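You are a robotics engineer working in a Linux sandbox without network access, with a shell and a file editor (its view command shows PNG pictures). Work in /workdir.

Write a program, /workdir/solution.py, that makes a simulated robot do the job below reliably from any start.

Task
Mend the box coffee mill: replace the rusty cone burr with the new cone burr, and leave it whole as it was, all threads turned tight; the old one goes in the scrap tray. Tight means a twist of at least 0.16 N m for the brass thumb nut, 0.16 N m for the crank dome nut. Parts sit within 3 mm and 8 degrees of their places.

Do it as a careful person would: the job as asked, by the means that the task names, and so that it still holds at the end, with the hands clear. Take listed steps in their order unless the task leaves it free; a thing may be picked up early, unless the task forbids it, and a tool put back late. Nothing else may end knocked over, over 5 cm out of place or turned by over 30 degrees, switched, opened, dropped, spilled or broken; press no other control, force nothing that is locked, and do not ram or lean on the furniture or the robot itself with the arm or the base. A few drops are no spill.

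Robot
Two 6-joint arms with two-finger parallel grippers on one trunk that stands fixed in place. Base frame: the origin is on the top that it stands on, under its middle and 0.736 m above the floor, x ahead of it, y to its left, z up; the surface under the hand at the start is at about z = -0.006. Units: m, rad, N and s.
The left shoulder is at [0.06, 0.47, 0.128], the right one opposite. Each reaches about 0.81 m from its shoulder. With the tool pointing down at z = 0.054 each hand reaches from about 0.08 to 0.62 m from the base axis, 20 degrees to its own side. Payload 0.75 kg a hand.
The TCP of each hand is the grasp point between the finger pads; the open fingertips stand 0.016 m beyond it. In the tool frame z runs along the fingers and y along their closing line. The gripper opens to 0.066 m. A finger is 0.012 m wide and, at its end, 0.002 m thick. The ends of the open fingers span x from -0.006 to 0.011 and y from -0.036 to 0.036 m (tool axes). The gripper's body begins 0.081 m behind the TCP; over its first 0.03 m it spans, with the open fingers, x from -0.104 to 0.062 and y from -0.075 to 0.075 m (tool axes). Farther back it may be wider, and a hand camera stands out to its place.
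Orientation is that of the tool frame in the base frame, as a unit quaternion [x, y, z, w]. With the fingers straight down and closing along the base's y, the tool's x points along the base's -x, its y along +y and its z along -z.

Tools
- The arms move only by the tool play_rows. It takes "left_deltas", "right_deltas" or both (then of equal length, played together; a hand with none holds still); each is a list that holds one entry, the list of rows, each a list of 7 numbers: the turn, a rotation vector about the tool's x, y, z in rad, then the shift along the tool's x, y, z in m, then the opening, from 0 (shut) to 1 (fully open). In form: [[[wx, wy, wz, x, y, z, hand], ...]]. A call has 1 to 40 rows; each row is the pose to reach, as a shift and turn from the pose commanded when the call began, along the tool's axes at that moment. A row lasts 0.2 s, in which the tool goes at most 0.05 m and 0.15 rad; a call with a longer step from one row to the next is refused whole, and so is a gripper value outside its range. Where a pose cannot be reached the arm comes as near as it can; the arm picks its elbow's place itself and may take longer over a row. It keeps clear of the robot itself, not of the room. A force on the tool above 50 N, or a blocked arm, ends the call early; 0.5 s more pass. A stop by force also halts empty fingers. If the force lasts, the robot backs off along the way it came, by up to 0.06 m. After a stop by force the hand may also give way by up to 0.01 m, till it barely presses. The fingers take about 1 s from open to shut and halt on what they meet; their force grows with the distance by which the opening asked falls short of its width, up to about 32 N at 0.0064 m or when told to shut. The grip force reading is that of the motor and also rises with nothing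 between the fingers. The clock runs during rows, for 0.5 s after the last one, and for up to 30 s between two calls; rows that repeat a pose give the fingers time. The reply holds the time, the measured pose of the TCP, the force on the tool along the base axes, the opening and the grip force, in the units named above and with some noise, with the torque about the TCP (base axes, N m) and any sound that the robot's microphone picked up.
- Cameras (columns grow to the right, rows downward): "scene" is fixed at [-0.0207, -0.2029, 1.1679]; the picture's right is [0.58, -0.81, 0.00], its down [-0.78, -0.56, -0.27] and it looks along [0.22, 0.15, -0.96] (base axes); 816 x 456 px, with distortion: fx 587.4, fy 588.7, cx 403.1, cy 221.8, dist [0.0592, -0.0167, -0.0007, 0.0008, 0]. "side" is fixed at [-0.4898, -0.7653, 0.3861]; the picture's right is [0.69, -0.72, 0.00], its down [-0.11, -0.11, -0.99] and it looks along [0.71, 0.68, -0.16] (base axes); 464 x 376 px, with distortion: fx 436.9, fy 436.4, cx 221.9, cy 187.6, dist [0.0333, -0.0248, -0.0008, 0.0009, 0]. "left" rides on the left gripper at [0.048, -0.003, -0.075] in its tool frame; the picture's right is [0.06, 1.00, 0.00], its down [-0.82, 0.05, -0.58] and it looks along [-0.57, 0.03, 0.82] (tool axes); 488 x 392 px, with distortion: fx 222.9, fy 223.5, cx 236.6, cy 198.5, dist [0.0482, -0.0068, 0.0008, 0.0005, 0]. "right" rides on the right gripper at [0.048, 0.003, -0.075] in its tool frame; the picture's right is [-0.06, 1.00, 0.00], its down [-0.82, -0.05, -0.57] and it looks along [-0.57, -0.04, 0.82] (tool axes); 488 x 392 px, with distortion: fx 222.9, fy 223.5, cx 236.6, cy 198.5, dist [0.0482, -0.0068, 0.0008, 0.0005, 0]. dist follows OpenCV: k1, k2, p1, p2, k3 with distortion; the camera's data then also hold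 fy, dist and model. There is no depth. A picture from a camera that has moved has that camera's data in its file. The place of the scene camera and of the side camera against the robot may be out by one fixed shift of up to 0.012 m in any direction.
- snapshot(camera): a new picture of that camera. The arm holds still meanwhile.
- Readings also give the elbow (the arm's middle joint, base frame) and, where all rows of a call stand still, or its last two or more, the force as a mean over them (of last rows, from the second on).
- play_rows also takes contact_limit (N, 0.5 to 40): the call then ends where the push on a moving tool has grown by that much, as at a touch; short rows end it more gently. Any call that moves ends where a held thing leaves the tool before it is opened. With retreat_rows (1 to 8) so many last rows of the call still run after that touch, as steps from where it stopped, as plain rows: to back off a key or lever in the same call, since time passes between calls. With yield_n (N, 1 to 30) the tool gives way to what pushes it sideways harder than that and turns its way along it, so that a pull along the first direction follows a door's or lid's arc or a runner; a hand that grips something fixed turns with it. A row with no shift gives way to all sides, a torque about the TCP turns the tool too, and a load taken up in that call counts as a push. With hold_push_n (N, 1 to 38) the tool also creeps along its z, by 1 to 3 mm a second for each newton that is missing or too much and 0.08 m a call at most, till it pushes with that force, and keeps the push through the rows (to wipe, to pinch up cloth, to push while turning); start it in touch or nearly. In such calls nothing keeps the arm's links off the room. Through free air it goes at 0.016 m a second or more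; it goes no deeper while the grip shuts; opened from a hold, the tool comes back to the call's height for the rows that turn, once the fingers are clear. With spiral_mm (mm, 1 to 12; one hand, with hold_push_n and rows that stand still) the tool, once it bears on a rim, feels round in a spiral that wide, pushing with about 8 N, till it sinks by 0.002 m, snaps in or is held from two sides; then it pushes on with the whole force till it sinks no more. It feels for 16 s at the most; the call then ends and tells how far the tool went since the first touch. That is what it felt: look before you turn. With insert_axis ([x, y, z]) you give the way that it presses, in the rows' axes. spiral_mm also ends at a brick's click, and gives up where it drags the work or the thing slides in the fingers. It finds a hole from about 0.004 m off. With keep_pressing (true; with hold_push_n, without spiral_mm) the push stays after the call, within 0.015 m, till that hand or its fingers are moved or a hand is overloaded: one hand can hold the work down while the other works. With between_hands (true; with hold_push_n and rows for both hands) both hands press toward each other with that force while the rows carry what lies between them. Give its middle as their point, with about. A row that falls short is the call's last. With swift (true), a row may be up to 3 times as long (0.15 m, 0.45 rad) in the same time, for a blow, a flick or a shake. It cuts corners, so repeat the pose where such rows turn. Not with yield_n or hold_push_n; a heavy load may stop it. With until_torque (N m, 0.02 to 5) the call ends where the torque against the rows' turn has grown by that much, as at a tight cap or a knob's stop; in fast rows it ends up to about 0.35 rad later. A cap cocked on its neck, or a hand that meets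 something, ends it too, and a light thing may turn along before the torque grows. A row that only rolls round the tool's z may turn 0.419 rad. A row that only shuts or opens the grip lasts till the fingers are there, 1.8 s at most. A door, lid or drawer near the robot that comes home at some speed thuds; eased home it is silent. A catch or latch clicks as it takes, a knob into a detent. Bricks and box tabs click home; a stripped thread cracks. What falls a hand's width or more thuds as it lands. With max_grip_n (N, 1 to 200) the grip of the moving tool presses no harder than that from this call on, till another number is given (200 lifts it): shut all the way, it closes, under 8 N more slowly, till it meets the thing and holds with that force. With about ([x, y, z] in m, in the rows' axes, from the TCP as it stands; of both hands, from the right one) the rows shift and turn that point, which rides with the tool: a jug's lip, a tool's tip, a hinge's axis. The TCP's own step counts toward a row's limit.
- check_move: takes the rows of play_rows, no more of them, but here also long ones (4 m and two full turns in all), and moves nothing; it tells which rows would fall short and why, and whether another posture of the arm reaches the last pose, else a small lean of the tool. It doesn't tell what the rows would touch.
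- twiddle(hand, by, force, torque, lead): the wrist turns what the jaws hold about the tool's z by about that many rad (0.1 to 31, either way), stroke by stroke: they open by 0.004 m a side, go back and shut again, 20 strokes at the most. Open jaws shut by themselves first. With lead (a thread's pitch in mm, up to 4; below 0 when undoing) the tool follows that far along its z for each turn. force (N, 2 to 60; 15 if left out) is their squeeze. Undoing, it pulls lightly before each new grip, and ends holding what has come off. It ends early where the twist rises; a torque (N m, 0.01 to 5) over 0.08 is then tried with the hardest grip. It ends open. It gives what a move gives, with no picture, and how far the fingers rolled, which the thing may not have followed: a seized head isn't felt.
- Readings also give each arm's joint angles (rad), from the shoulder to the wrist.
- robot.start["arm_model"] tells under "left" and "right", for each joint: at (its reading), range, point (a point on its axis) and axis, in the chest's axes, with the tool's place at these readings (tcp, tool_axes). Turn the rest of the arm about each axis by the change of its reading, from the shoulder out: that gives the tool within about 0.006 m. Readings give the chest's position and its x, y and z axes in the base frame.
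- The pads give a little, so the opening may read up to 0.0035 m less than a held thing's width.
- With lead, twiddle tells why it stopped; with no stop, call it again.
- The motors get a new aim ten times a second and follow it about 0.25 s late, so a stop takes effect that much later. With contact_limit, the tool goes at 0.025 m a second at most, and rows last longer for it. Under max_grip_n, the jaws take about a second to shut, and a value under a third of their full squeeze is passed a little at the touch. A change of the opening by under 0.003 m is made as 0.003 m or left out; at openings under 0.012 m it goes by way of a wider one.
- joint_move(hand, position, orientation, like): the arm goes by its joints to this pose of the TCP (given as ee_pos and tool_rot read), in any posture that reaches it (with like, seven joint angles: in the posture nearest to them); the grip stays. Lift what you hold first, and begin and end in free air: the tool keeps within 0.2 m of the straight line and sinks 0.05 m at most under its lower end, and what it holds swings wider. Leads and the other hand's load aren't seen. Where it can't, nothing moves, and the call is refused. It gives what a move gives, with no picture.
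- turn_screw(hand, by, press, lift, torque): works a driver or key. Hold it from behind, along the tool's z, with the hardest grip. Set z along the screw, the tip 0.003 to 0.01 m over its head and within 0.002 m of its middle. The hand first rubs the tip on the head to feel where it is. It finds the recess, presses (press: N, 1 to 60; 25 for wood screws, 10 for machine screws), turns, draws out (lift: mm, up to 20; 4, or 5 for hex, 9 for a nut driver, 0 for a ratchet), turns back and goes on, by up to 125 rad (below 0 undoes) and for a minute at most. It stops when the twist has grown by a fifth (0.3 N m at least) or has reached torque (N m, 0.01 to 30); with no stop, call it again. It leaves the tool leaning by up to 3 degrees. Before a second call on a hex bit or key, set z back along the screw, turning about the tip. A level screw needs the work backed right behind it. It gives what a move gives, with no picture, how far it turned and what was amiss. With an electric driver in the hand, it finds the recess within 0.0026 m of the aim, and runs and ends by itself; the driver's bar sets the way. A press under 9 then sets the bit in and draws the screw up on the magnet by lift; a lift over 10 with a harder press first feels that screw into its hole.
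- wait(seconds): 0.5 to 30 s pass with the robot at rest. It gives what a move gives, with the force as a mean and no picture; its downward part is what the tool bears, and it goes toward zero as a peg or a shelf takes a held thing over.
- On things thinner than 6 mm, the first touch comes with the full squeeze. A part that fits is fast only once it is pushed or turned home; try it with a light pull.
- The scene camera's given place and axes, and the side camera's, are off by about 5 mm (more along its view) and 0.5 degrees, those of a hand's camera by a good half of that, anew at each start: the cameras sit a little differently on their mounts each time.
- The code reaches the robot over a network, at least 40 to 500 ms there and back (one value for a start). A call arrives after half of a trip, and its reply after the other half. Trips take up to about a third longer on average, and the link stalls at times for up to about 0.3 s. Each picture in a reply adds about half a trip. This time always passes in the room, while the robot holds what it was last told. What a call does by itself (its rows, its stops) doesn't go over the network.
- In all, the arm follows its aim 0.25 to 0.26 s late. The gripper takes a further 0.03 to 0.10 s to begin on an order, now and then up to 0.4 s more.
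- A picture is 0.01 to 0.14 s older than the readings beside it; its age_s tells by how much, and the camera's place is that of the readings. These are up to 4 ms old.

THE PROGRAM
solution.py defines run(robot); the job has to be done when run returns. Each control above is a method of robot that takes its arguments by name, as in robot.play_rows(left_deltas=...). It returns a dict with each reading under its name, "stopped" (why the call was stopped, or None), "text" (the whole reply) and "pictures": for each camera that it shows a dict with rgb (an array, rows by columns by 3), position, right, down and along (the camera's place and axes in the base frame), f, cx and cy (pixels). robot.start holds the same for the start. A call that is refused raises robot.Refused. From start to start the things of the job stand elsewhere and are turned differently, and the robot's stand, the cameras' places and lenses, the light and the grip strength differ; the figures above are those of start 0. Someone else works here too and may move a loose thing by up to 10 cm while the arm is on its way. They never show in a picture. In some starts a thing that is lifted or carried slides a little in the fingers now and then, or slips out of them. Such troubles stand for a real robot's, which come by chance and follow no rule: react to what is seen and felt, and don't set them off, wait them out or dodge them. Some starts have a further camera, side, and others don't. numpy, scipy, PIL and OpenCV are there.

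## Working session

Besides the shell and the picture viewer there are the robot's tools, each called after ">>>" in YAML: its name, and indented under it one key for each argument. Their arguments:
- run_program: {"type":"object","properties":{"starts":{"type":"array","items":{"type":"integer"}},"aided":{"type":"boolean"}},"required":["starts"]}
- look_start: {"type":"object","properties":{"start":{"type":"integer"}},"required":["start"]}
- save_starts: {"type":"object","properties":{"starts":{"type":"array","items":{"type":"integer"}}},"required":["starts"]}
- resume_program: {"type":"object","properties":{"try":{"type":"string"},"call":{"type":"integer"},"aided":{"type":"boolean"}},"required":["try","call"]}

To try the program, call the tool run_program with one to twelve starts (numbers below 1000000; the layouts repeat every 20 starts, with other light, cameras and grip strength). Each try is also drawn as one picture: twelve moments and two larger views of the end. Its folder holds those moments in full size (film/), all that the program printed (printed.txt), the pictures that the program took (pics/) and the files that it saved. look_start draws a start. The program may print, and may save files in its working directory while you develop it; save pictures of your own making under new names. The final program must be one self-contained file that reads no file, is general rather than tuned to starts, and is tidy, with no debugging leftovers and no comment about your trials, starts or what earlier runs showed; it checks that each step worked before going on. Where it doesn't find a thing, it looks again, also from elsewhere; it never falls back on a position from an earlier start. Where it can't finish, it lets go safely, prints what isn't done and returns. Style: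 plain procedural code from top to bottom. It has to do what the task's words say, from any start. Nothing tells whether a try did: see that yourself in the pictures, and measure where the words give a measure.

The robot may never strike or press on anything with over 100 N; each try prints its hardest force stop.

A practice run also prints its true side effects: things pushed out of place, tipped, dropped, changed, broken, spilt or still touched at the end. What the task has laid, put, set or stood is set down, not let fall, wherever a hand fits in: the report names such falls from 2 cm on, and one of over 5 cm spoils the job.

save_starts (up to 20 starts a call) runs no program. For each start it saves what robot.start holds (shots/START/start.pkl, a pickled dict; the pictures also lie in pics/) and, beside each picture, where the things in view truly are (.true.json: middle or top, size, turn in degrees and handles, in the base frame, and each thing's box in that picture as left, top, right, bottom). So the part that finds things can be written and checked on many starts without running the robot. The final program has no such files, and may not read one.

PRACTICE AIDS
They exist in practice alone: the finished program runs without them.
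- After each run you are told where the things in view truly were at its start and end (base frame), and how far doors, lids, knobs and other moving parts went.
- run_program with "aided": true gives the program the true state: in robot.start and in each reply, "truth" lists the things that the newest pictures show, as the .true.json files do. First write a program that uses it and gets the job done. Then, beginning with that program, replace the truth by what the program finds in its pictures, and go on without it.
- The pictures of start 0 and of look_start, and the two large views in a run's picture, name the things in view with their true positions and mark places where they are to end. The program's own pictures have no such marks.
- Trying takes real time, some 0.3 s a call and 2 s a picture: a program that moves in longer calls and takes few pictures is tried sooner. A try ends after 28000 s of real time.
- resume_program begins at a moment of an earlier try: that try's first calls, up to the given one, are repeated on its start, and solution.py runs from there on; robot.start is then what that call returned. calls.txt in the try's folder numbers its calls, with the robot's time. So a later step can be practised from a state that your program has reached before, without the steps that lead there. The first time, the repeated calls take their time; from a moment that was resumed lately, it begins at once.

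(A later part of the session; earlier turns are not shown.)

```bash
cd /workdir; cat src/80_work.py
```

```text
# ---------------------------------------------------------------- keeping an eye on things

LOOK_FROM = {"mill": 0.27, "tray": 0.17, "hopper": 0.19}  # heights of the hand that show large things whole
LEDGES = {"new burr": 0.0698, "rusty burr": 0.0698, "hopper": 0.0417, "crank": 0.01}  # where parts may catch on the way down


def about_axis(part, degrees):
    """Round parts show no turn, so none is looked for."""
    return degrees if part in ("mill", "tray", "hopper", "crank") else 0


def see(w, pic, name, least=0.22):
    """Measures a thing, allowing for the ways in which it may have moved."""
    if w.parent[name] == "table":
        creep, jump = doubt(0, about_axis(name, 0.7), 1, 0), doubt(0, about_axis(name, 8), 8, 0)
    elif w.parent[name] in HANDS:
        creep, jump = doubt(0.2, about_axis(name, 0.3), 0.15, 0.15), doubt(6, about_axis(name, 4), 3, 3)
        if "burr" in name and on_pin(w, name):
            jump = doubt(0.5, 0, 1.5, 3)
    else:
        creep, jump = doubt(0, 0, 0, 0.7), doubt(0, 0, 0, 4) if name in NUTS else doubt(6, about_axis(name, 5), 2, 4)
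    return track(w, pic, name, creep, jump, least)


def look(w, hand, *names):
    """Measures things in a new picture from a hand; they must all be where they are thought to be."""
    pic = snapshot(w, hand)
    for name in names:
        if not see(w, pic, name):
            raise Trouble(f"the {name} is not where it was expected")
    return pic


def watched(w, part):
    """What has to be measured to know where a part is."""
    return ["mill"] * (w.parent[part] == "mill") + [part] * (part not in w.seated)


def look_at(w, point, distance):
    """Takes a picture of a point from the hand and the side that suit it best."""
    views = [(hand, pointing_down(point, heading * DEG) @ pose((back, 0, -distance)))
             for hand in HANDS for heading in range(0, 360, 20) for back in (0.02, 0.4 * distance)]
    hand, T = min(views, key=lambda view: awkwardness(w, view[0], "ring burr", np.eye(4), view[1])
                  + 30 * np.linalg.norm(view[1][:2, 3] - point[:2]))
    if not w.arms[hand].holds:
        w.arms[hand].opening = 1.0
    travel(w, hand, T)
    return snapshot(w, hand)


def overview(w):
    for hand in HANDS:
        if np.linalg.norm(where(w, hand)[:3, 3] - REST[hand][:3, 3]) > 0.04:
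            travel(w, hand, REST[hand])
    pic = snapshot(w, "scene")
    map_table(w, pic)
    return pic


def search_pictures(w):
    """The view from above first, then the hands' views of the table all round."""
    yield overview(w)
    for x, y in [(0.22, -0.28), (0.1, -0.18), (0.36, -0.1), (0.36, 0.1), (0.1, 0.18), (0.28, 0.3)]:
        yield look_at(w, np.array([x, y, 0]), 0.31)


def measure_tray(w, pic):
    """Tries trays of several lengths and widths on a picture, and keeps the one that fits best at the table's height."""
    def merit(size):
        w.shapes["tray"] = tray_shape(*np.array(size) / w.scale)
        seen = match(w, pic, "tray")
        return seen.share - 20 * abs(seen.update[2][5])

    merit(max([(x, y)[::way] for x in range(49, 59, 2) for y in range(38, 48, 2) for way in (1, -1)], key=merit))


def confirm(w, name, T, region, last_yaw):
    """Looks from close by at a thing that was sighted at T; tells whether it is there."""
    pic = look_at(w, T[:3, 3], LOOK_FROM.get(name, 0.14))
    places = likely_places(w, pic, name, region & (np.linalg.norm(GRID - T[:2, 3], axis=2) < 0.13))
    places.append((0.6, apply(T, np.array(PATCHES[name][2]) * MM)[:2]))
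    for _, T in sightings(w, pic, name, places)[:2]:
        if last_yaw is not None and np.cos(yaw_of(T) - last_yaw) < 0:
            T = T @ upright((0, 0, 0), np.pi)
        stand(w, name, T, doubt(0, about_axis(name, 3), 10, 0 if name == "mill" else 2))
        if name == "tray":
            measure_tray(w, pic)
        if track(w, pic, name, np.zeros(6), np.zeros(6), 0.4 if name in ("mill", "new burr") else 0.3):
            return True
        del w.parent[name]
    return False


def find(w, name):
    """Looks for a thing all over the table. One that looks the same both ways round is taken to have turned least."""
    last_yaw = yaw_of(where(w, name)) if name in ("mill", "hopper") and name in located(w) else None
    w.parent.pop(name, None)
    region = (np.linalg.norm(GRID, axis=2) > 0.06) & (GRID[..., 0] > -0.4 * np.abs(GRID[..., 1]))
    for other in located(w):
        if name not in ("mill", "tray") and other != "tray":
            region &= np.linalg.norm(GRID - where(w, other)[:2, 3], axis=2) > 0.03
    for pic in search_pictures(w):
        for merit, T in sightings(w, pic, name, likely_places(w, pic, name, region & ~w.by_wall)):
            L("sighting", name, f"{merit:.2f}", fmt(T))  #DEV
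            if merit > 0.1 and confirm(w, name, T, region, last_yaw):
                see(w, pic, name, 0.3)
                return
    raise Trouble(f"the {name} is nowhere to be seen")


def survey(w):
    """Calibrates the cameras and the arms, and finds the mill, the tray and the new burr."""
    overview(w)
    for hand in HANDS:
        calibrate_camera(w, hand)
    find(w, "mill")
    for hand, side in zip(HANDS, (-1, 1)):
        for heading in side * np.array([0.5, 1.25, 2.0]):
            travel(w, hand, pointing_down(where(w, "mill")[:3, 3], heading) @ pose((0.04, 0, -0.26)))
            see(w, snapshot(w, hand), "mill")
    for name in ("tray", "new burr"):
        find(w, name)
    overview(w)


# ---------------------------------------------------------------- taking and leaving parts

def offset(w, part):
    """Where a part is, from its seat."""
    return where(w, part)[:3, 3] - seat_of(w, part)[:3, 3]


def turn_of(w, part):
    return yaw_of(inv(seat_of(w, part)) @ where(w, part))


def on_pin(w, part, margin=0.0):
    miss = offset(w, part)
    return np.hypot(*miss[:2]) < 0.012 and miss[2] < GRIPS[part].clear * w.scale + margin


def see_on_pin(w, pic, part, turn, heights, least=0.22):
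    """Finds at which of several heights over its seat a part rests; tells whether it shows there."""
    def share(height):
        at = raised(seat_of(w, part), height) @ upright((0, 0, 0), turn)
        attach(w, part, "mill", at, doubt(1.5, about_axis(part, 3), 1, 1.5))
        return match(w, pic, part).share

    share(max(heights, key=share))
    return see(w, pic, part, least)


def close_in(w, hand, T):
    """Brings the fingertips to about a millimetre from where they are with the tool at T."""
    for leeway in np.linspace(1, 2, 7) * MM:
        miss = apply(T, (0, 0, TIP)) - apply(where(w, hand), (0, 0, TIP))
        if miss[2] > 2 * leeway or miss[2] < -0.02:
            move(w, hand, drawn_back(T, 0.015))
            move(w, hand, T, 0.006)
        elif max(np.hypot(*miss[:2]), -miss[2] / 1.5) > leeway or abs(yaw_of(inv(T) @ where(w, hand))) > 3 * DEG:
            nudge(w, hand, T, (0, 0, TIP), level=leeway * (2 if miss[2] > 0 else 1.5))
        else:
            return
    if np.linalg.norm(miss) > 5 * MM:
        raise Trouble(f"the {hand} hand does not get to its place")


def reach_for(w, hand, part, grasp):
    """Puts the open fingers round a part, looking at it on the way."""
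    w.arms[hand].opening = GRIPS[part].opening / FULL_OPENING
    travel(w, hand, drawn_back(where(w, part) @ grasp, 0.08))
    look(w, hand, *watched(w, part))
    move(w, hand, drawn_back(where(w, part) @ grasp, 0.035))
    look(w, hand, *watched(w, part))
    close_in(w, hand, where(w, part) @ grasp)
    look(w, hand, *watched(w, part))
    close_in(w, hand, where(w, part) @ grasp)


def take_hold(w, hand, part):
    if abs(grip(w, hand, 0) - GRIPS[part].width * w.scale) > 3 * MM:
        raise Trouble(f"the fingers did not close on the {part}")
    attach(w, part, hand, where(w, part), doubt(1, about_axis(part, 2), 1.5, 1))
    w.arms[hand].holds = part
    look(w, hand, part)


def let_go(w, hand, part, place):
    """Opens the fingers, draws back, and makes sure that the part stands."""
    at = where(w, part)
    grip(w, hand, GRIPS[part].opening)
    w.arms[hand].holds = None
    attach(w, part, "table", upright(at[:3, 3], yaw_of(at)), doubt(0, about_axis(part, 2), 2, 2))
    move(w, hand, drawn_back(where(w, hand), 0.04), 0.012)
    if place != "mill":
        look(w, hand, part)
    elif not see_on_pin(w, look(w, hand, "mill"), part, turn_of(w, part), [0, offset(w, part)[2]]):
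        raise Trouble(f"the {part} has not stayed on the mill")


def holding(w, part, T):
    """The tool's pose that puts the held part at T."""
    return T @ inv(w.local[part])


def over_seat(w, part, height, turn):
    return holding(w, part, raised(seat_of(w, part), height) @ upright((0, 0, 0), turn))


def easy_turn(w, hand, part):
    """The turn of a held part that takes off the twist that the hand feels."""
    return turn_of(w, part) + (0.6 if "burr" in part else 0.3) * w.arms[hand].twist


def pushing(w, hand, force=3):
    return dict(hold_push_n=force, insert_axis=(-where(w, hand)[2, :3]).tolist())


def lift_off(w, hand, part):
    """Draws a part up off its pin in stages, and puts it back if the mill comes along."""
    start, top = offset(w, part)[2], GRIPS[part].clear * w.scale + 0.008
    for _ in range(12):
        height, turn = offset(w, part)[2], easy_turn(w, hand, part)
        if height > top - 0.004:
            return
        move(w, hand, over_seat(w, part, min(height + 0.008 + 0.6 * (height - start), top + 0.004), turn), 0.006)
        pic, guess = snapshot(w, hand), imagined(w)
        track(guess, pic, "mill", doubt(2, 1, 3, 5), doubt(5, 3, 6, 10))
        if (seat_of(guess, part) - seat_of(w, part))[2, 3] > 4 * MM:
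            move(w, hand, over_seat(w, part, start, turn), 0.004)
            let_go(w, hand, part, "mill")
            raise Trouble(f"the {part} sticks on the mill")
        see(w, pic, "mill")
    raise Trouble(f"the {part} does not come clear of the mill")


def set_down(w, hand, part, place):
    """Stands the held part on the table or in the tray."""
    _, goal = best_goal(w, hand, part, inv(w.local[part]), place)
    if goal is None:
        raise Trouble(f"there is no room for the {part}")
    travel(w, hand, holding(w, part, raised(goal, 0.09)))
    sure = see(w, snapshot(w, hand), part)
    if place == "tray":
        look(w, hand, "tray")
        goal = upright(where(w, "tray")[:3, 3] + (0, 0, 3.5 * MM), yaw_of(goal))
    move(w, hand, holding(w, part, raised(goal, 0.025)))
    if sure:
        move(w, hand, holding(w, part, raised(goal, 3 * MM)), 0.006)
    ease(w, hand)
    in_place(w, hand, [(0, 0)] * (5 if sure else 25), **pushing(w, hand))
    let_go(w, hand, part, place)


def line_up(w, hand, part, height, turn, within=0.7 * MM):
    """Brings a held part down to a height over its seat, and into line with it."""
    move(w, hand, over_seat(w, part, height, turn), 0.006)
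    for _ in range(6):
        look(w, hand, "mill", part)
        miss = offset(w, part)
        askew = abs(wrap(turn_of(w, part) - turn)) * 0.075 * (part == "hopper")
        if np.hypot(*miss[:2]) + askew / 2 < within:
            return
        nudge(w, hand, over_seat(w, part, min(height, miss[2]), turn), w.local[part][:3, 3], level=2.5 * MM)


def bear_down(w, hand, part, turn):
    """Bears lightly on a part while steering and twisting it; gives its height over its seat."""
    nudge(w, hand, over_seat(w, part, offset(w, part)[2], turn), w.local[part][:3, 3], bearing=True)
    L("BEAR", f"{w.arms[hand].twist:.2f}")  #DEV
    look(w, hand, "mill", part)
    return offset(w, part)[2]


def get_past_ledge(w, hand, part, turn):
    """Starts the hopper on its studs, or twists the cone until it drops onto the spindle's square."""
    ledge, square = LEDGES[part] * w.scale, part == "new burr"
    middles = [33, 11, -11, -33, -22, 0, 22, 44, 28, 6, -16, -38] if square else [0] * 4
    twists = [12, 12, 4, -4, -12, -7] if square else [0, 0, 0, 0.5, -0.5, 0]
    for middle in turn + np.array(middles) * DEG:
        line_up(w, hand, part, ledge + 0.015, middle, 1.5 * MM if square else 3 * MM)
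        line_up(w, hand, part, ledge + 3.5 * MM, middle)
        caught = False
        for aim in middle + np.array(twists) * DEG:
            if bear_down(w, hand, part, easy_turn(w, hand, part) if caught else aim) < ledge - (2 if square else 4) * MM:
                return
            caught = square and abs(w.arms[hand].twist) > 0.13
        move(w, hand, raised(where(w, hand), 0.012))
    raise Trouble(f"the {part} does not go on")


def feel_for_pin(w, hand, part, turn):
    """Lets the hand feel round until a nut is on its thread, or the crank on its square."""
    top = GRIPS[part].clear * w.scale
    hover, depth = (top + 8 * MM, 5 * MM) if part == "crank" else (top + 4 * MM, top - 2 * MM)
    height = hover
    for spiral in (3, 3, 4, 4, 5):
        line_up(w, hand, part, height, turn)
        ease(w, hand)
        in_place(w, hand, [(0, 0)] * 2, spiral_mm=spiral, **pushing(w, hand, 4))
        look(w, hand, "mill", part)
        miss = offset(w, part)
        if miss[2] > top - 2 * MM or np.hypot(*miss[:2]) > 4 * MM:
            move(w, hand, raised(where(w, hand), top + 0.02 - miss[2]))
            height = hover
        elif miss[2] > depth:
            height = miss[2] + 4 * MM
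        else:
            return
    raise Trouble(f"the {part} does not go on")


def bring_over(w, hand, part):
    """Carries the held part to above its pin; gives the turn that it is to have there."""
    turn = yaw_of(inv(seat_of(w, part)) @ best_goal(w, hand, part, inv(w.local[part]), "mill")[1])
    travel(w, hand, over_seat(w, part, GRIPS[part].clear * w.scale + 0.025, turn))
    look(w, hand, "mill", part)
    return turn


def slide_on(w, hand, part, turn):
    """Threads a burr or the hopper over the spindle and takes it down to its seat."""
    def aim():
        return easy_turn(w, hand, part) if part == "new burr" else turn

    line_up(w, hand, part, GRIPS[part].clear * w.scale + 4 * MM, turn, (1.2 if part == "new burr" else 3) * MM)
    if part in LEDGES:
        get_past_ledge(w, hand, part, turn)
    line_up(w, hand, part, (0.018 if part == "hopper" else 0.034) * w.scale, aim(), 2 * MM)
    line_up(w, hand, part, 4 * MM, aim(), MM)
    for _ in range(5):
        if bear_down(w, hand, part, aim()) < 1.8 * MM:
            break
    if offset(w, part)[2] > 0.015:
        raise Trouble(f"the {part} does not slide down")


# ---------------------------------------------------------------- nuts

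SNUG, FIRM, TIGHT = 0.08, 0.12, 0.33  # N m, as read
DROOP = pose((0, 0, MM), (0, 5 * DEG, 0))  # how the crank hangs while its nut is loose


def round_nut(w, part, grasp, sense):
    """The tool's pose at the start of a stroke; sense is 1 to do a nut up and -1 to undo it."""
    return upright(seat_of(w, part)[:3, 3], yaw_of(where(w, part))) @ grasp @ pose(turn=(0, 0, -sense * STROKE / 2))


def spin_nut(w, hand, part, grasp, sense, **options):
    """Gives a nut three quick strokes; tells whether a stop on torque cut them short."""
    close_in(w, hand, round_nut(w, part, grasp, sense))
    angles = np.linspace(0, sense * STROKE, 5)
    stroke = [(angle, 0) for angle in angles] + [(angle, GRIPS[part].opening) for angle in angles[::-1]]
    stiff = in_place(w, hand, stroke * 3, **options)
    if stiff:
        grip(w, hand, GRIPS[part].opening)
    look(w, hand, "mill", part)
    return stiff


def wring_nut(w, hand, part, grasp, sense):
    """Turns a nut in small steps, pushing down so that the mill stays put; gives the twist that it took at last."""
    close_in(w, hand, round_nut(w, part, grasp, sense))
    grip(w, hand, 0)
    step, twists = sense * (0.07 if part == "dome nut" else 0.13), [0]
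    while len(twists) < 9 and sense * np.mean(twists[-2:]) < TIGHT:
        in_place(w, hand, [(step, 0)] * 4, **pushing(w, hand, 8))
        twists.append(sense * w.arms[hand].twist)
    L("twists", 0, np.array(twists) * 100)  #DEV
    ease(w, hand)
    grip(w, hand, GRIPS[part].opening)
    look(w, hand, "mill", part)
    return np.mean(twists[-2:])


def undo_nut(w, hand, part, grasp):
    """Turns a nut until it no longer rises."""
    attach(w, part, "mill", where(w, part), doubt(0, 0, 0, 1))
    if all(wring_nut(w, hand, part, grasp, -1) > FIRM for _ in range(4)):
        raise Trouble(f"the {part} does not come loose")
    if "crank" in w.seated:
        attach(w, "crank", "mill", seat_of(w, "crank") @ DROOP, doubt(3, 5, 1, 1))
    heights = [0, 0]
    for _ in range(18):
        spin_nut(w, hand, part, grasp, -1)
        heights.append(offset(w, part)[2])
        if heights[-1] > 3 * MM and heights[-1] - heights[-3] < 0.5 * MM:
            move(w, hand, raised(where(w, part) @ grasp, 0.015))
            close_in(w, hand, where(w, part) @ grasp)
            return
    raise Trouble(f"the {part} does not come undone")


def do_up_nut(w, hand, part):
    """Runs the nut that the hand has set on its thread down, and tightens it."""
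    grasp = ways_to_grip(w, part)[0]
    on_thread = raised(upright(seat_of(w, part)[:3, 3], heading_of(where(w, hand))), offset(w, part)[2])
    grip(w, hand, GRIPS[part].opening)
    w.arms[hand].holds = None
    attach(w, part, "mill", on_thread, doubt(0, 0, 0, 2))
    look(w, hand, "mill", part)
    felt = 0
    for _ in range(30):
        stiff = felt > FIRM or spin_nut(w, hand, part, grasp, 1, until_torque=SNUG)
        felt = wring_nut(w, hand, part, grasp, 1) if stiff and offset(w, part)[2] < 2.5 * MM else 0
        if felt >= TIGHT:
            return
    raise Trouble(f"the {part} does not do up")
```

```bash
cd /workdir; cat src/50_move.py src/90_run.py
```

```text
# ---------------------------------------------------------------- moving

JOINT_SLACK = np.array([0.06, 0.06, 0.08, 0.15, 0.2, 0.15]) * DEG
BEARING = 1.6  # the shoulder's lead, in dead bands, with which the hand sinks 3 mm or bears down with 2 N
REST = {"left": pointing_down((0.24, 0.44, 0.32), 0), "right": pointing_down((0.24, -0.44, 0.32), 0)}


def take_readings(w, reply):
    for hand, arm in w.arms.items():
        T = pose(reply[hand + "_ee_pos"], Rotation.from_quat(reply[hand + "_tool_rot"]).as_rotvec())
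        q = inverse(arm, T, np.array(reply[hand + "_joint angles"])[arm.used])[0]
        kept = np.exp(-np.abs(q - arm.q).max() / 0.3)
        rows = w.rows[hand + " slack"]
        w.errors[hand + " slack"] *= kept
        w.cov[rows, :] *= kept
        w.cov[:, rows] *= kept
        loosen(w, hand + " slack", JOINT_SLACK * np.sqrt(1 - kept ** 2))
        arm.q, arm.width = q, reply[hand + "_gripper_width"]


def dead_band(arm, q):
    """How far each joint's command has to lead before it overcomes the friction."""
    reach = np.hypot(*(forward(arm, q)[0][:2, 3] - arm.points[0, :2]))
    return np.array([2.5, 26 * reach, 6.5, 3, 3.5, 2.5]) * 1e-3


def commanded(arm, q, strain):
    """The pose to command for the joints to rest at q; strain is each joint's lead, in dead bands."""
    return forward(arm, q + dead_band(arm, q) * (strain - (0, 1, 1.4, 0, 0, 0)))[0]


def felt_strain(arm, force):
    """The shoulder's and the elbow's strain, from the force that their motors' torque shows at the wrist."""
    T, slopes, _ = forward(arm, arm.q)
    force = T[:3, :3].T @ force
    torque = -slopes.T @ np.r_[np.cross(arm.wrist, force), force]
    return (0.007 * torque / dead_band(arm, arm.q))[1:3] + (0.35, 0.1)


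def send(w, hand, rows, **options):
    """Plays rows; tells whether a stop that was asked for ended them."""
    arm = w.arms[hand]
    aim = forward(arm, arm.q)[0] @ untwist(rows[-1][:6])
    reply = w.robot.play_rows(**{hand + "_deltas": [np.array(rows).tolist()]}, **options)
    take_readings(w, reply)
    arm.twist = -where(w, hand)[:3, 2] @ reply[hand + "_ft_torque"]
    felt = felt_strain(arm, reply[hand + "_ft_force"])
    margin = np.array([1, 2]) * (0 if reply["stopped"] or "hold_push_n" in options else 0.6 if arm.holds else 0.25)
    arm.strain[1:3] = np.clip(arm.strain[1:3], felt - margin, felt + margin)
    miss = twist(inv(aim) @ forward(arm, arm.q)[0])
    if "out of reach" in reply["text"] and np.linalg.norm(miss * (0.1, 0.1, 0.1, 1, 1, 1)) > 0.02:
        raise Trouble(f"the {hand} arm cannot get there")
    if arm.holds and arm.width < 0.4 * GRIPS[arm.holds].width:
        part, arm.holds = arm.holds, None
        attach(w, part, "table", where(w, part), np.zeros(6))
        raise Trouble(f"the {part} has slipped out of the fingers")
    if reply["stopped"] and not {"until_torque", "spiral_mm"} & set(options):
        raise Trouble(reply["stopped"])
    return bool(reply["stopped"])


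def play(w, hand, joints, bearing=False):
    """Takes the arm through true joint angles, allowing for its errors and friction."""
    arm, before, strain = w.arms[hand], true_joints(w, hand), np.zeros(6)
    error, aims = before - arm.q, [commanded(arm, arm.q, arm.strain)]
    for q in joints:
        strain, before = np.clip(strain + (q - before) / 0.004, -1, 1), q
        if bearing:
            strain[1] = BEARING
        aims += between(aims[-1], commanded(arm, q - error, strain), 0.048, 0.14)
    for first in range(0, len(aims) - 1, 40):
        arm.strain = strain.copy()
        send(w, hand, [[*twist(inv(aims[first]) @ T), arm.opening] for T in aims[first + 1:first + 41]])
    if bearing:
        sunk = (arm.q + error - before) / dead_band(arm, arm.q)
        arm.strain[1] = max(arm.strain[1] - sunk[1], 1)


def between(a, b, step=0.028, turn=0.1):
    """Poses along the straight way from a to b, without a."""
    spin, shift = twist(inv(a) @ b)[:3], b[:3, 3] - a[:3, 3]
    count = int(max(np.linalg.norm(shift) / step, np.linalg.norm(spin) / turn)) + 1
    return [pose(shift * i / count) @ a @ pose(turn=spin * i / count) for i in range(1, count + 1)]


def posture(arm, T, q=None):
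    """Joint angles for a pose, and how far the fingers had to lean outward to get there."""
    out = T[:2, 3] - arm.points[0, :2]
    bearing = np.arctan2(out[1], out[0])
    if q is None:
        sense = arm.axes[0, 2]
        q = np.array([sense * bearing, 0.2, 1.3, 0, 1.6, sense * wrap(bearing - heading_of(T))])
    tips = pose(apply(T, (0, 0, TIP)))
    for lean in np.array([0, 1, 2, 3, 4, 6, 8, 11, 14, 18, 22, 28, 35, 45]) * DEG:
        leant = tips @ pose(turn=lean * np.array([np.sin(bearing), -np.cos(bearing), 0])) @ inv(tips) @ T
        if np.linalg.norm(apply(leant, arm.wrist) - arm.points[1]) < arm.span:
            break
    q, possible = inverse(arm, leant, q)
    return q, lean if possible else np.inf


def joints_along(arm, q, poses):
    joints = [q]
    for T in poses:
        joints.append(posture(arm, T, joints[-1])[0])
    return joints[1:]


def move(w, hand, T, step=0.028):
    play(w, hand, joints_along(w.arms[hand], true_joints(w, hand), between(where(w, hand), T, step)))


def drawn_back(T, distance):
    """A tool pose drawn back upward or, if the fingers lean a lot, along them."""
    return raised(T, distance) if lean_of(T) < 27 * DEG else T @ pose((0, 0, -distance))


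def travel(w, hand, T):
    """Rises above the mill, swings over with the arm drawn in, and comes down to T."""
    other = HANDS[hand == "left"]
    if T is not REST[hand] and np.linalg.norm(where(w, other)[:2, 3] - REST[other][:2, 3]) > 0.08:
        travel(w, other, REST[other])
    arm, now = w.arms[hand], where(w, hand)
    hang = max(-end[2, :3] @ w.local[arm.holds][:3, 3] for end in (now, T)) if arm.holds else TIP
    height = (0.205 if w.parent.get("crank", "mill") == "mill" else 0.19) * w.scale + 0.015 + hang
    up = [true_joints(w, hand)]
    up += joints_along(arm, up[0], between(now, raised(now, max(height - now[2, 3], 0))))
    down = [posture(arm, T)[0]]
    down += joints_along(arm, down[0], between(T, raised(T, max(height - T[2, 3], 0))))
    change = down[-1] - up[-1]
    distance = np.linalg.norm(T[:2, 3] - now[:2, 3])
    share = np.linspace(0, 1, int(max(distance / 0.02, abs(change[5]) / 0.08)) + 2)[1:-1, None]
    across = up[-1] + change * (1 - np.cos(np.pi * share)) / 2
    drawn_in = (posture(arm, REST[hand])[0] - across) * (0, 1, 1, 1, 1, 0)
    play(w, hand, up[1:] + list(across + min(distance, 0.4) * np.sin(np.pi * share) * drawn_in) + down[::-1])


def nudge(w, hand, T, point, level=1.5 * MM, bearing=False):
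    """Brings a point (tool axes) to where it would be with the tool at T, if possible by the wrist alone."""
    q = true_joints(w, hand)
    now, slopes, _ = forward(w.arms[hand], q)
    carry = adjoint(pose(-apply(now, point)) @ now)
    slopes, miss = carry @ slopes, np.r_[(carry @ twist(inv(now) @ T))[:3], apply(T, point) - apply(now, point)]
    joints, aims = ([3, 4, 5], [2, 3, 4]) if abs(miss[5]) < level else ([1, 3, 4, 5], [2, 3, 4, 5])
    step = np.zeros(6)
    step[joints] = np.linalg.solve(slopes[np.ix_(aims, joints)], miss[aims])
    if bearing:
        play(w, hand, q + np.linspace(np.zeros(6), step, int(abs(step[5]) / 0.035) + 2), bearing=True)
    elif np.hypot(*(miss - slopes @ step)[:2]) > 1.2 * DEG or np.abs(step[:5]).max() > 0.05:
        play(w, hand, [posture(w.arms[hand], T, q)[0]])
    else:
        play(w, hand, [q + step])


def ease(w, hand):
    """Takes the strain off the joints."""
    if abs(w.arms[hand].strain[1]) > 0.7:
        play(w, hand, [true_joints(w, hand)])


def in_place(w, hand, steps, **options):
    """Rolls the wrist and works the fingers, by (angle, opening) pairs, while the rest of the arm
    stands still. A positive angle is clockwise seen from above."""
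    if w.arms[hand].opening > 0:
        ease(w, hand)
    w.arms[hand].opening = steps[-1][1] / FULL_OPENING
    return send(w, hand, [[0, 0, angle, 0, 0, 0, width / FULL_OPENING] for angle, width in steps], **options)


def grip(w, hand, width):
    in_place(w, hand, [(0, width)] * 2)
    return w.arms[hand].width


# ---------------------------------------------------------------- when a step has gone wrong

def clear_hands(w):
    """Stands on the table what is still held, and takes both hands away from the work."""
    for hand, arm in w.arms.items():
        if arm.holds:
            if on_pin(w, arm.holds):
                lift_off(w, hand, arm.holds)
            set_down(w, hand, arm.holds, "table")
        if arm.opening == 0:
            grip(w, hand, min(arm.width + 0.014, FULL_OPENING))
        here = where(w, hand)
        if np.hypot(*here[:2, 3]) < 0.12 and here[2, 3] > 0.2:
            move(w, hand, pose(0.25 * (REST[hand] - here)[:3, 3]) @ here)
    overview(w)


def find_again(w, name):
    """Looks for a thing where it was last, and then everywhere."""
    distance = LOOK_FROM.get(name, 0.14)
    if name in located(w) and name in SEATS and on_pin(w, name, 0.03):
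        heights = offset(w, name)[2], LEDGES.get(name, 6 * MM), 0
        pic = look_at(w, raised(seat_of(w, name), heights[0] / 2)[:3, 3], distance)
        if see(w, pic, "mill") and see_on_pin(w, pic, name, turn_of(w, name), heights, 0.3):
            return
    elif name in located(w):
        stand(w, name, where(w, name), doubt(0, about_axis(name, 3), 8, 0 if name == "mill" else 2))
        if see(w, look_at(w, where(w, name)[:3, 3], distance), name, 0.35):
            return
    find(w, name)


def recover(w, part):
    clear_hands(w)
    if part:
        for name in ["mill"] + ["tray"] * (part == "rusty burr") + [part] * (part not in w.seated):
            find_again(w, name)
        if has_fallen_over(w, part):
            set_down(w, pick_up(w, part, "table"), part, "table")


def attempt(w, step, part=None):
    """Tries a step several times, with a new look at things in between; tells whether it worked."""
    for turn in range(6):
        try:
            if turn:
                recover(w, part)
            step(w, part) if part else step(w)
            return True
        except (Trouble, w.robot.Refused) as trouble:
            print("Trouble:", trouble)
            L("TROUBLE", trouble, _tb.format_exc().split("in attempt")[-1].count("File") and [x.split()[-1] for x in _tb.format_exc().splitlines() if "File" in x and not x.endswith((" g", " call"))])  #DEV
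    return False


def give_up(w):
    """Lowers what is still held until it bears on something, lets go and draws back."""
    for hand, arm in w.arms.items():
        try:
            if arm.holds:
                arm.holds = None
                for _ in range(4):
                    in_place(w, hand, [(0, 0)] * 30, **pushing(w, hand))
            grip(w, hand, min(arm.width + 0.014, FULL_OPENING))
            travel(w, hand, REST[hand])
        except (Trouble, w.robot.Refused) as trouble:
            print("Trouble:", trouble)


# ---------------------------------------------------------------- the job

def pick_up(w, part, place):
    """Takes a part from the table or off the mill; gives the hand that holds it."""
    overview(w)
    hand, grasp = choose_grip(w, part, place)
    on_mill = w.parent[part] == "mill"
    reach_for(w, hand, part, grasp)
    if on_mill and part in NUTS:
        undo_nut(w, hand, part, grasp)
    take_hold(w, hand, part)
    if on_mill:
        lift_off(w, hand, part)
    return hand


def put_aside(w, part):
    if w.parent[part] == "mill":
        set_down(w, pick_up(w, part, "table"), part, "table")


def in_tray(w, part):
    floor = w.shapes["tray"][0]["high"] * w.scale * MM
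    return (np.abs(apply(inv(where(w, "tray")), where(w, part)[:3, 3])) < floor + (-0.01, -0.01, 0.02)).all()


def scrap(w, part):
    if not in_tray(w, part):
        set_down(w, pick_up(w, part, "tray"), part, "tray")
    if not in_tray(w, part):
        raise Trouble(f"the {part} is not in the tray")


def is_home(w, part):
    miss = offset(w, part)
    return np.hypot(*miss[:2]) < 2.5 * MM and miss[2] < 3 * MM


def fit_part(w, part):
    if not is_home(w, part):
        hand = pick_up(w, part, "mill")
        put_on = feel_for_pin if part == "crank" else slide_on
        put_on(w, hand, part, bring_over(w, hand, part))
        let_go(w, hand, part, "mill")
    if not is_home(w, part):
        raise Trouble(f"the {part} does not sit in its place")


def screw_on(w, part):
    hand = pick_up(w, part, "mill")
    feel_for_pin(w, hand, part, bring_over(w, hand, part))
    do_up_nut(w, hand, part)


STEPS = [("find the mill, the tray and the new burr", survey, None),
         *[(f"take off the {part}", put_aside, part)
           for part in ("dome nut", "crank", "near thumb nut", "far thumb nut", "hopper", "ring burr")],
         ("put the rusty burr in the scrap tray", scrap, "rusty burr"),
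         *[(f"fit the {part}", screw_on if part in NUTS else fit_part, part)
           for part in ("new burr", "ring burr", "hopper", "near thumb nut", "far thumb nut", "crank", "dome nut")],
         ("take the hands away", clear_hands, None)]


def run(robot):
    w = make_world(robot)
    for number, (_, step, part) in enumerate(STEPS):
        if not attempt(w, step, part):
            give_up(w)
            print("Not done:", "; ".join(words for words, _, _ in STEPS[number:]))
            return
    print("The mill is mended.")
```

```bash
cd /workdir; cat src/60_find.py src/70_plan.py
```

```text
# ---------------------------------------------------------------- finding things on the table

CELL = 2 * MM
GRID = np.stack(np.meshgrid(np.arange(-0.16, 0.68, CELL), np.arange(-0.7, 0.8, CELL), indexing="ij"), -1)

# The round patch that gives a thing away from above: stuff, radius, place (mm), and the turns to try (degrees).
PATCHES = {
    "mill": (WOOD, 80, (0, 0, 70), range(0, 360, 15)),
    "tray": (BLUE, 48, (0, 0, 15), range(0, 180, 20)),
    "rusty burr": (RUST, 15, (0, 0, 18), [0]),
    "new burr": (MIRROR, 15, (0, 0, 0), [0]),
    "ring burr": (MIRROR, 26, (0, 0, 0), [0]),
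    "hopper": (RED, 39, (0, 0, 47), range(0, 180, 15)),
    "near thumb nut": (BRASS, 13, (0, 0, 12), [0]),
    "far thumb nut": (BRASS, 13, (0, 0, 12), [0]),
    "crank": (BEECH, 13, (90, 0, 28), range(0, 360, 15)),
    "dome nut": (MIRROR, 13, (0, 0, 0), [0]),
}

# The top-heavy hopper falls over easily, and then lies like this.
FALLEN = {"hopper": [pose((0, 0, 8 * MM), (side * 60 * DEG, 0, 0)) for side in (-1, 1)]}


def cell_of(points):
    index = np.round((np.asarray(points)[..., :2] - GRID[0, 0]) / CELL).astype(int)
    return tuple(np.moveaxis(np.clip(index, 0, np.array(GRID.shape[:2]) - 1), -1, 0))


def blurred(cells, radius):
    return cv2.GaussianBlur(cells.astype(np.float32), (0, 0), radius / CELL)


def distance_to(cells):
    return cv2.distanceTransform((~cells).astype(np.uint8), cv2.DIST_L2, 5) * CELL


def from_above(w, pic, height):
    """The tones of a picture laid out on a level above the table, and the cells that it shows."""
    level = np.full(GRID.shape[:2], where(w, "table")[2, 3] + height)
    points = apply(inv(where(w, pic["camera"])), np.dstack([GRID, level]))
    uv = project(pic, points).astype(np.float32)
    hidden = cv2.remap(pic["hidden"], uv, None, cv2.INTER_NEAREST, borderValue=1)
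    colour = cv2.remap(pic["soft"], uv, None, cv2.INTER_LINEAR, borderMode=cv2.BORDER_REPLICATE)
    return tones(colour), (hidden == 0) & (points[..., 2] > 0.03)


def bare_table(w, pic):
    """The cells where a picture shows nothing but the table (smooth regions of its tone), and that tone."""
    tone, shown = from_above(w, pic, 0)
    steepness = np.linalg.norm(np.gradient(blurred(tone * (3, 3, 1), 2.5 * MM), axis=(0, 1)), axis=(0, 3))
    eye = where(w, pic["camera"])[:2, 3] if w.parent[pic["camera"]] else (0.15, 0)
    near = shown & (np.linalg.norm(GRID - eye, axis=2) < 0.3)
    smooth = shown & (steepness < 0.01 + 2 * np.percentile(steepness[near], 30))
    usual = np.median(tone[near & smooth & (likeness(tone, ROOM) > 0.5)], axis=0)
    count, labels, stats, _ = cv2.connectedComponentsWithStats((distance_to(~smooth) > 5 * MM).astype(np.uint8))
    regions = [i for i in range(1, count) if stats[i, cv2.CC_STAT_AREA] > 2000
               and (np.abs(np.median(tone[labels == i], axis=0) - usual) < (0.025, 0.025, 0.45)).all()]
    return distance_to(np.isin(labels, regions)) < 7 * MM, usual


def bulky(bare):
    """The cells under large things, which are taken to be tall too."""
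    return distance_to(distance_to(bare) > 0.062) < 0.064


def likely_places(w, pic, name, region):
    """Where a picture shows lone patches of a thing's stuff and size, with their merits, the best first."""
    stuff, radius, place, _ = PATCHES[name]
    tone, shown = from_above(w, pic, place[2] * MM)
    bare, usual = bare_table(w, pic)

    def around(cells, distance):
        shifts = np.round(distance * MM / CELL * np.exp(1j * np.arange(0, 360, 15) * DEG))
        return np.mean([np.roll(cells, (int(s.real), int(s.imag)), (0, 1)) for s in shifts], axis=0)

    if stuff == MIRROR:
        grey = (np.abs(tone - usual * (0.6, 0.6, 1)) < (0.06, 0.06, 0.6)).all(2)
        merit = blurred(grey & shown & ~bare, 0.7 * radius * MM) ** 2
        merit *= np.maximum(around(bare, radius + 16), 0.8 * around(bare, radius + 28))
    else:
        suits = np.maximum(likeness(tone, stuff), likeness(tone, RED) * (name == "mill"))
        merit = blurred(suits * shown * ~bare, 0.6 * radius * MM)
        merit *= (1 - 0.8 * around(merit, 1.9 * radius)) * (blurred(bare, 0.08) > 0.1)
    merit *= region
    places, least = [], max(0.15, 0.5 * merit.max())
    while len(places) < 4 and merit.max() > least:
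        best = np.unravel_index(merit.argmax(), merit.shape)
        places.append((merit[best], GRID[best]))
        merit[np.linalg.norm(GRID - GRID[best], axis=2) < 2 * radius * MM] = 0
    return places


def ways_to_rest(name):
    return [np.eye(4), *FALLEN.get(name, [])]


def stand(w, name, T, sigmas):
    """Notes that a thing rests on the table, under the pose T and as like it as may be."""
    way = max(ways_to_rest(name), key=lambda way: way[2, :3] @ T[2, :3])
    attach(w, name, "table", upright((*T[:2, 3], where(w, "table")[2, 3]), yaw_of(T)) @ way, sigmas)


def sightings(w, pic, name, places):
    """Poses in which a picture may show a thing on the table, with their merits, the best first."""
    _, _, place, turns = PATCHES[name]
    found = []
    for merit, spot in places:
        fits = []
        for T in [upright((0, 0, 0), turn * DEG) @ way for turn in turns for way in ways_to_rest(name)]:
            guess = imagined(w)
            stand(guess, name, pose((*spot, 0)) @ T @ pose(-np.array(place) * MM),
                  doubt(0, 6, 6, 0) if len(turns) > 1 else doubt(0, 0, 3, 0))
            seen = match(guess, pic, name)
            learn(guess, *seen.update)
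            fits.append((merit * seen.share, where(guess, name)))
        found.append(max(fits, key=lambda pair: pair[0]))
    return sorted(found, key=lambda pair: -pair[0])


# ---------------------------------------------------------------- choosing hands, grips and places

NUTS = ("dome nut", "near thumb nut", "far thumb nut")
PUT_BACK_UNTURNED = ("ring burr", "hopper", "crank")
STROKE = 1.6  # rad that the wrist rolls in one stroke on a nut
MAST = np.array([(0.013 - 0.32 * z, 0, z, 0.04) for z in np.arange(0, 0.6, 0.02)] + [(0, 0, 0.06, 0.055)])
CLUTTER_HEIGHT = 0.08
OVERHANG = 0.08  # how far a sill or a shelf may stand out over the table

# In millimetres: the middle of the grip, the opening on the way there, the width
# that the fingers close on, and how far above its seat the part is clear of the mill.
GRIPS = {part: SimpleNamespace(at=np.array(at) * MM, opening=opening * MM, width=width * MM, clear=clear * MM)
         for part, at, opening, width, clear in [
    ("dome nut", (0, 0, 9), 36, 23.5, 10.2),
    ("crank", (0, 0, 6.5), 34, 21.3, 22.2),
    ("near thumb nut", (0, 0, 9.5), 34, 23.5, 11.7),
    ("far thumb nut", (0, 0, 9.5), 34, 23.5, 11.7),
    ("hopper", (-34.6, 0, 56.4), 20, 4, 96),
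    ("ring burr", (0, 0, 13), 66, 50, 92.2),
    ("rusty burr", (0, 0, 25), 40, 21.3, 92.2),
    ("new burr", (0, 0, 25), 40, 21.3, 92.2)]}


def has_fallen_over(w, part):
    return tilt_of(where(w, part)) > 45 * DEG


def ways_to_grip(w, part):
    """Tool poses in the part's frame."""
    sides = {"hopper": [(-90, 13), (90, -13)], "crank": [(0, 0), (180, 0)]}.get(part, [(0, 0)])
    leans = [0] if part in (*NUTS, "crank") else [0, 10, -10, 20]
    if has_fallen_over(w, part):
        leans = [20, -20, 30, -30, 41, -41]
    from_pads = pose((-1.5 * MM, 0, 4 * MM - TIP))
    return [pointing_down(GRIPS[part].at * w.scale, heading * DEG, ahead * DEG, aside * DEG) @ from_pads
            for heading, aside in sides for ahead in leans]


def turns_round(count):
    return [upright((0, 0, 0), 2 * np.pi * i / count) for i in range(count)]


def symmetries(part):
    return turns_round({"hopper": 2, "crank": 1}.get(part, 24))


def map_table(w, pic):
    """Notes how far each cell is from anything at all, from unknown things, and from tall unknown things."""
    bare, _ = bare_table(w, pic)
    to_camera = inv(where(w, pic["camera"]))
    known = [solid for name in located(w)
             for solid in placed(w.shapes[name], to_camera @ where(w, name), w.scale)]
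    rays = apply(to_camera @ where(w, "table"), np.c_[GRID[~bare], np.zeros((~bare).sum())])
    covered = np.zeros_like(bare)
    covered[~bare] = cast(known, rays[:, :2] / rays[:, 2:])[1] != ROOM
    unknown = ~bare & (distance_to(covered) > 0.022)
    outline = cv2.convexHull(cv2.findNonZero(bare.astype(np.uint8)))
    beyond = cv2.fillConvexPoly(np.zeros(bare.shape, np.uint8), outline, 1) == 0
    beyond[-1] = True
    w.by_wall = distance_to(beyond & (GRID[..., 0] > 0.25)) < OVERHANG
    tall = bulky(~unknown) | w.by_wall
    w.room = np.minimum(distance_to(~bare), distance_to(beyond) - OVERHANG)
    w.to_unknown, w.to_tall = distance_to(unknown), distance_to(tall) - distance_to(~tall)


def clearance(w, balls, part):
    """How far balls stay from the camera's mast and from all things but one part."""
    centres, cells = balls[..., :3], cell_of(balls)
    gap = (np.linalg.norm(centres[..., None, :] - MAST[:, :3], axis=-1) - MAST[:, 3]).min(-1)
    gap = np.minimum(gap, w.to_tall[cells] + 0.1 * centres[..., 2])
    gap = np.minimum(gap, np.hypot(w.to_unknown[cells], np.maximum(centres[..., 2] - CLUTTER_HEIGHT, 0)))
    for name in located(w):
        if name != part:
            for solid, _, back in placed(w.shapes[name], where(w, name), w.scale):
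                points = apply(back, centres)
                if "profile" in solid:
                    points[..., 0], points[..., 1] = np.hypot(points[..., 0], points[..., 1]), 0
                outside = points - np.clip(points, solid["low"], solid["high"])
                gap = np.minimum(gap, np.linalg.norm(outside, axis=-1) * MM * w.scale)
    return gap - balls[..., 3]


def crowding(w, balls, part):
    return np.exp(1.5 - np.maximum(clearance(w, balls, part), -0.05) / 0.015).sum(-1)


def awkwardness(w, hand, part, at, grasp):
    """The cost of holding a part at a pose, with the lift and the twists that go with that."""
    tools, arm = [at @ grasp], w.arms[hand]
    if lean_of(tools[0]) > 45 * DEG:
        return np.inf
    if at[2, 3] > 0.05:
        tools.append(raised(at, GRIPS[part].clear * w.scale) @ grasp)
        if part in (*NUTS, "new burr"):
            tools += [at @ upright((0, 0, 0), side * STROKE / 2) @ grasp for side in (-1, 1)]
    costs, q = [], None
    for T in tools:
        q, lean = posture(arm, T, q)
        strain = 0.5 * lean / DEG + 6 * max(0.9 - q[2], 0) + 3 * lean_of(T)
        strain += 0.1 * q[5] ** 2 + 100 * max(abs(q[5]) - 2.7, 0)
        costs.append(strain + crowding(w, hand_balls(T, GRIPS[part].opening), part))
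    return np.mean(costs)


def free_spots(w, hand, part, grasp):
    """A few of the roomiest poses on the table for a part that the hand holds."""
    arm, spots = w.arms[hand], GRID[::8, ::8][w.room[::8, ::8] > 0.02]
    out = spots - arm.points[0, :2]
    near = (np.abs(np.linalg.norm(out, axis=1) - 0.36) < 0.14) & (spots[:, 0] > 0.08 - 0.4 * np.abs(spots[:, 1]))
    spots, out = np.c_[spots[near], np.zeros((near.sum(), 2))], out[near]
    detour = 3 * np.linalg.norm(spots[:, :2] - where(w, "mill")[:2, 3], axis=1)
    detour += ((np.linalg.norm(out, axis=1) - 0.36) / 0.07) ** 2
    length, radius = {"hopper": ((-0.05, 0.05), 0.055), "crank": ((0, 0.09), 0.015),
                      "ring burr": ((0, 0), 0.028)}.get(part, ((0, 0), 0.015))
    best = []
    for turn in turns_round(12) if len(spots) else []:
        at = raised(turn, where(w, "table")[2, 3])
        footprint = spots[:, None] + np.c_[apply(at, np.outer(np.linspace(*length, 4), (1, 0, 0))), [radius] * 4]
        room = np.minimum(w.room[cell_of(footprint)] - radius, clearance(w, footprint, part)).min(1)
        cost = np.exp(3 - room / 0.015) + crowding(w, spots[:, None] + hand_balls(at @ grasp, GRIPS[part].opening), part)
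        cost += detour + 0.3 * wrap(np.arctan2(out[:, 1], out[:, 0]) - heading_of(at @ grasp)) ** 2
        best.append((cost.min(), pose(spots[cost.argmin(), :3]) @ at))
    return sorted(best, key=lambda pair: pair[0])[:3]


def best_goal(w, hand, part, grasp, place):
    """The cheapest pose, with its cost, in which to put a part on the "mill", the "tray" or the "table"."""
    if place == "table":
        goals = free_spots(w, hand, part, grasp)
    else:
        middle = seat_of(w, part) if place == "mill" else raised(where(w, "tray"), 3.5 * MM)
        goals = [(0, middle @ turn) for turn in turns_round(1 if part in PUT_BACK_UNTURNED else 24)]
    costs = [(extra + awkwardness(w, hand, part, at, grasp), at) for extra, at in goals]
    return min(costs, key=lambda pair: pair[0], default=(np.inf, None))


def choose_grip(w, part, place):
    """The hand and the grasp that suit both where a part is and where it is to go.
    What has been tried before counts as worse."""
    options = []
    for hand in HANDS:
        for number, way in enumerate(ways_to_grip(w, part)):
            choice = part, place, hand, number
            picks = sorted([(awkwardness(w, hand, part, where(w, part), turn @ way), turn @ way)
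                            for turn in symmetries(part)], key=lambda pair: pair[0])
            for here, grasp in picks if place == "mill" and part in PUT_BACK_UNTURNED else picks[:1]:
                cost = (here + best_goal(w, hand, part, grasp, place)[0]) * 1.2 ** w.tried.count(choice)
                options.append((cost + 2 * sum(old[:3] == choice[:3] for old in w.tried), hand, grasp, choice))
    cost, hand, grasp, choice = min(options, key=lambda option: option[0])
    L("plan", part, place, hand, f"cost {cost:.1f} other {min(o[0] for o in options if o[1] != hand):.1f} heading {heading_of(where(w, part) @ grasp)/DEG:.0f} lean {180-tilt_of(grasp)/DEG:.0f}", posture(w.arms[hand], where(w, part) @ grasp))  #DEV
    if not np.isfinite(cost):
        raise Trouble(f"neither hand can take the {part} to the {place}")
    w.tried.append(choice)
    return hand, grasp
```

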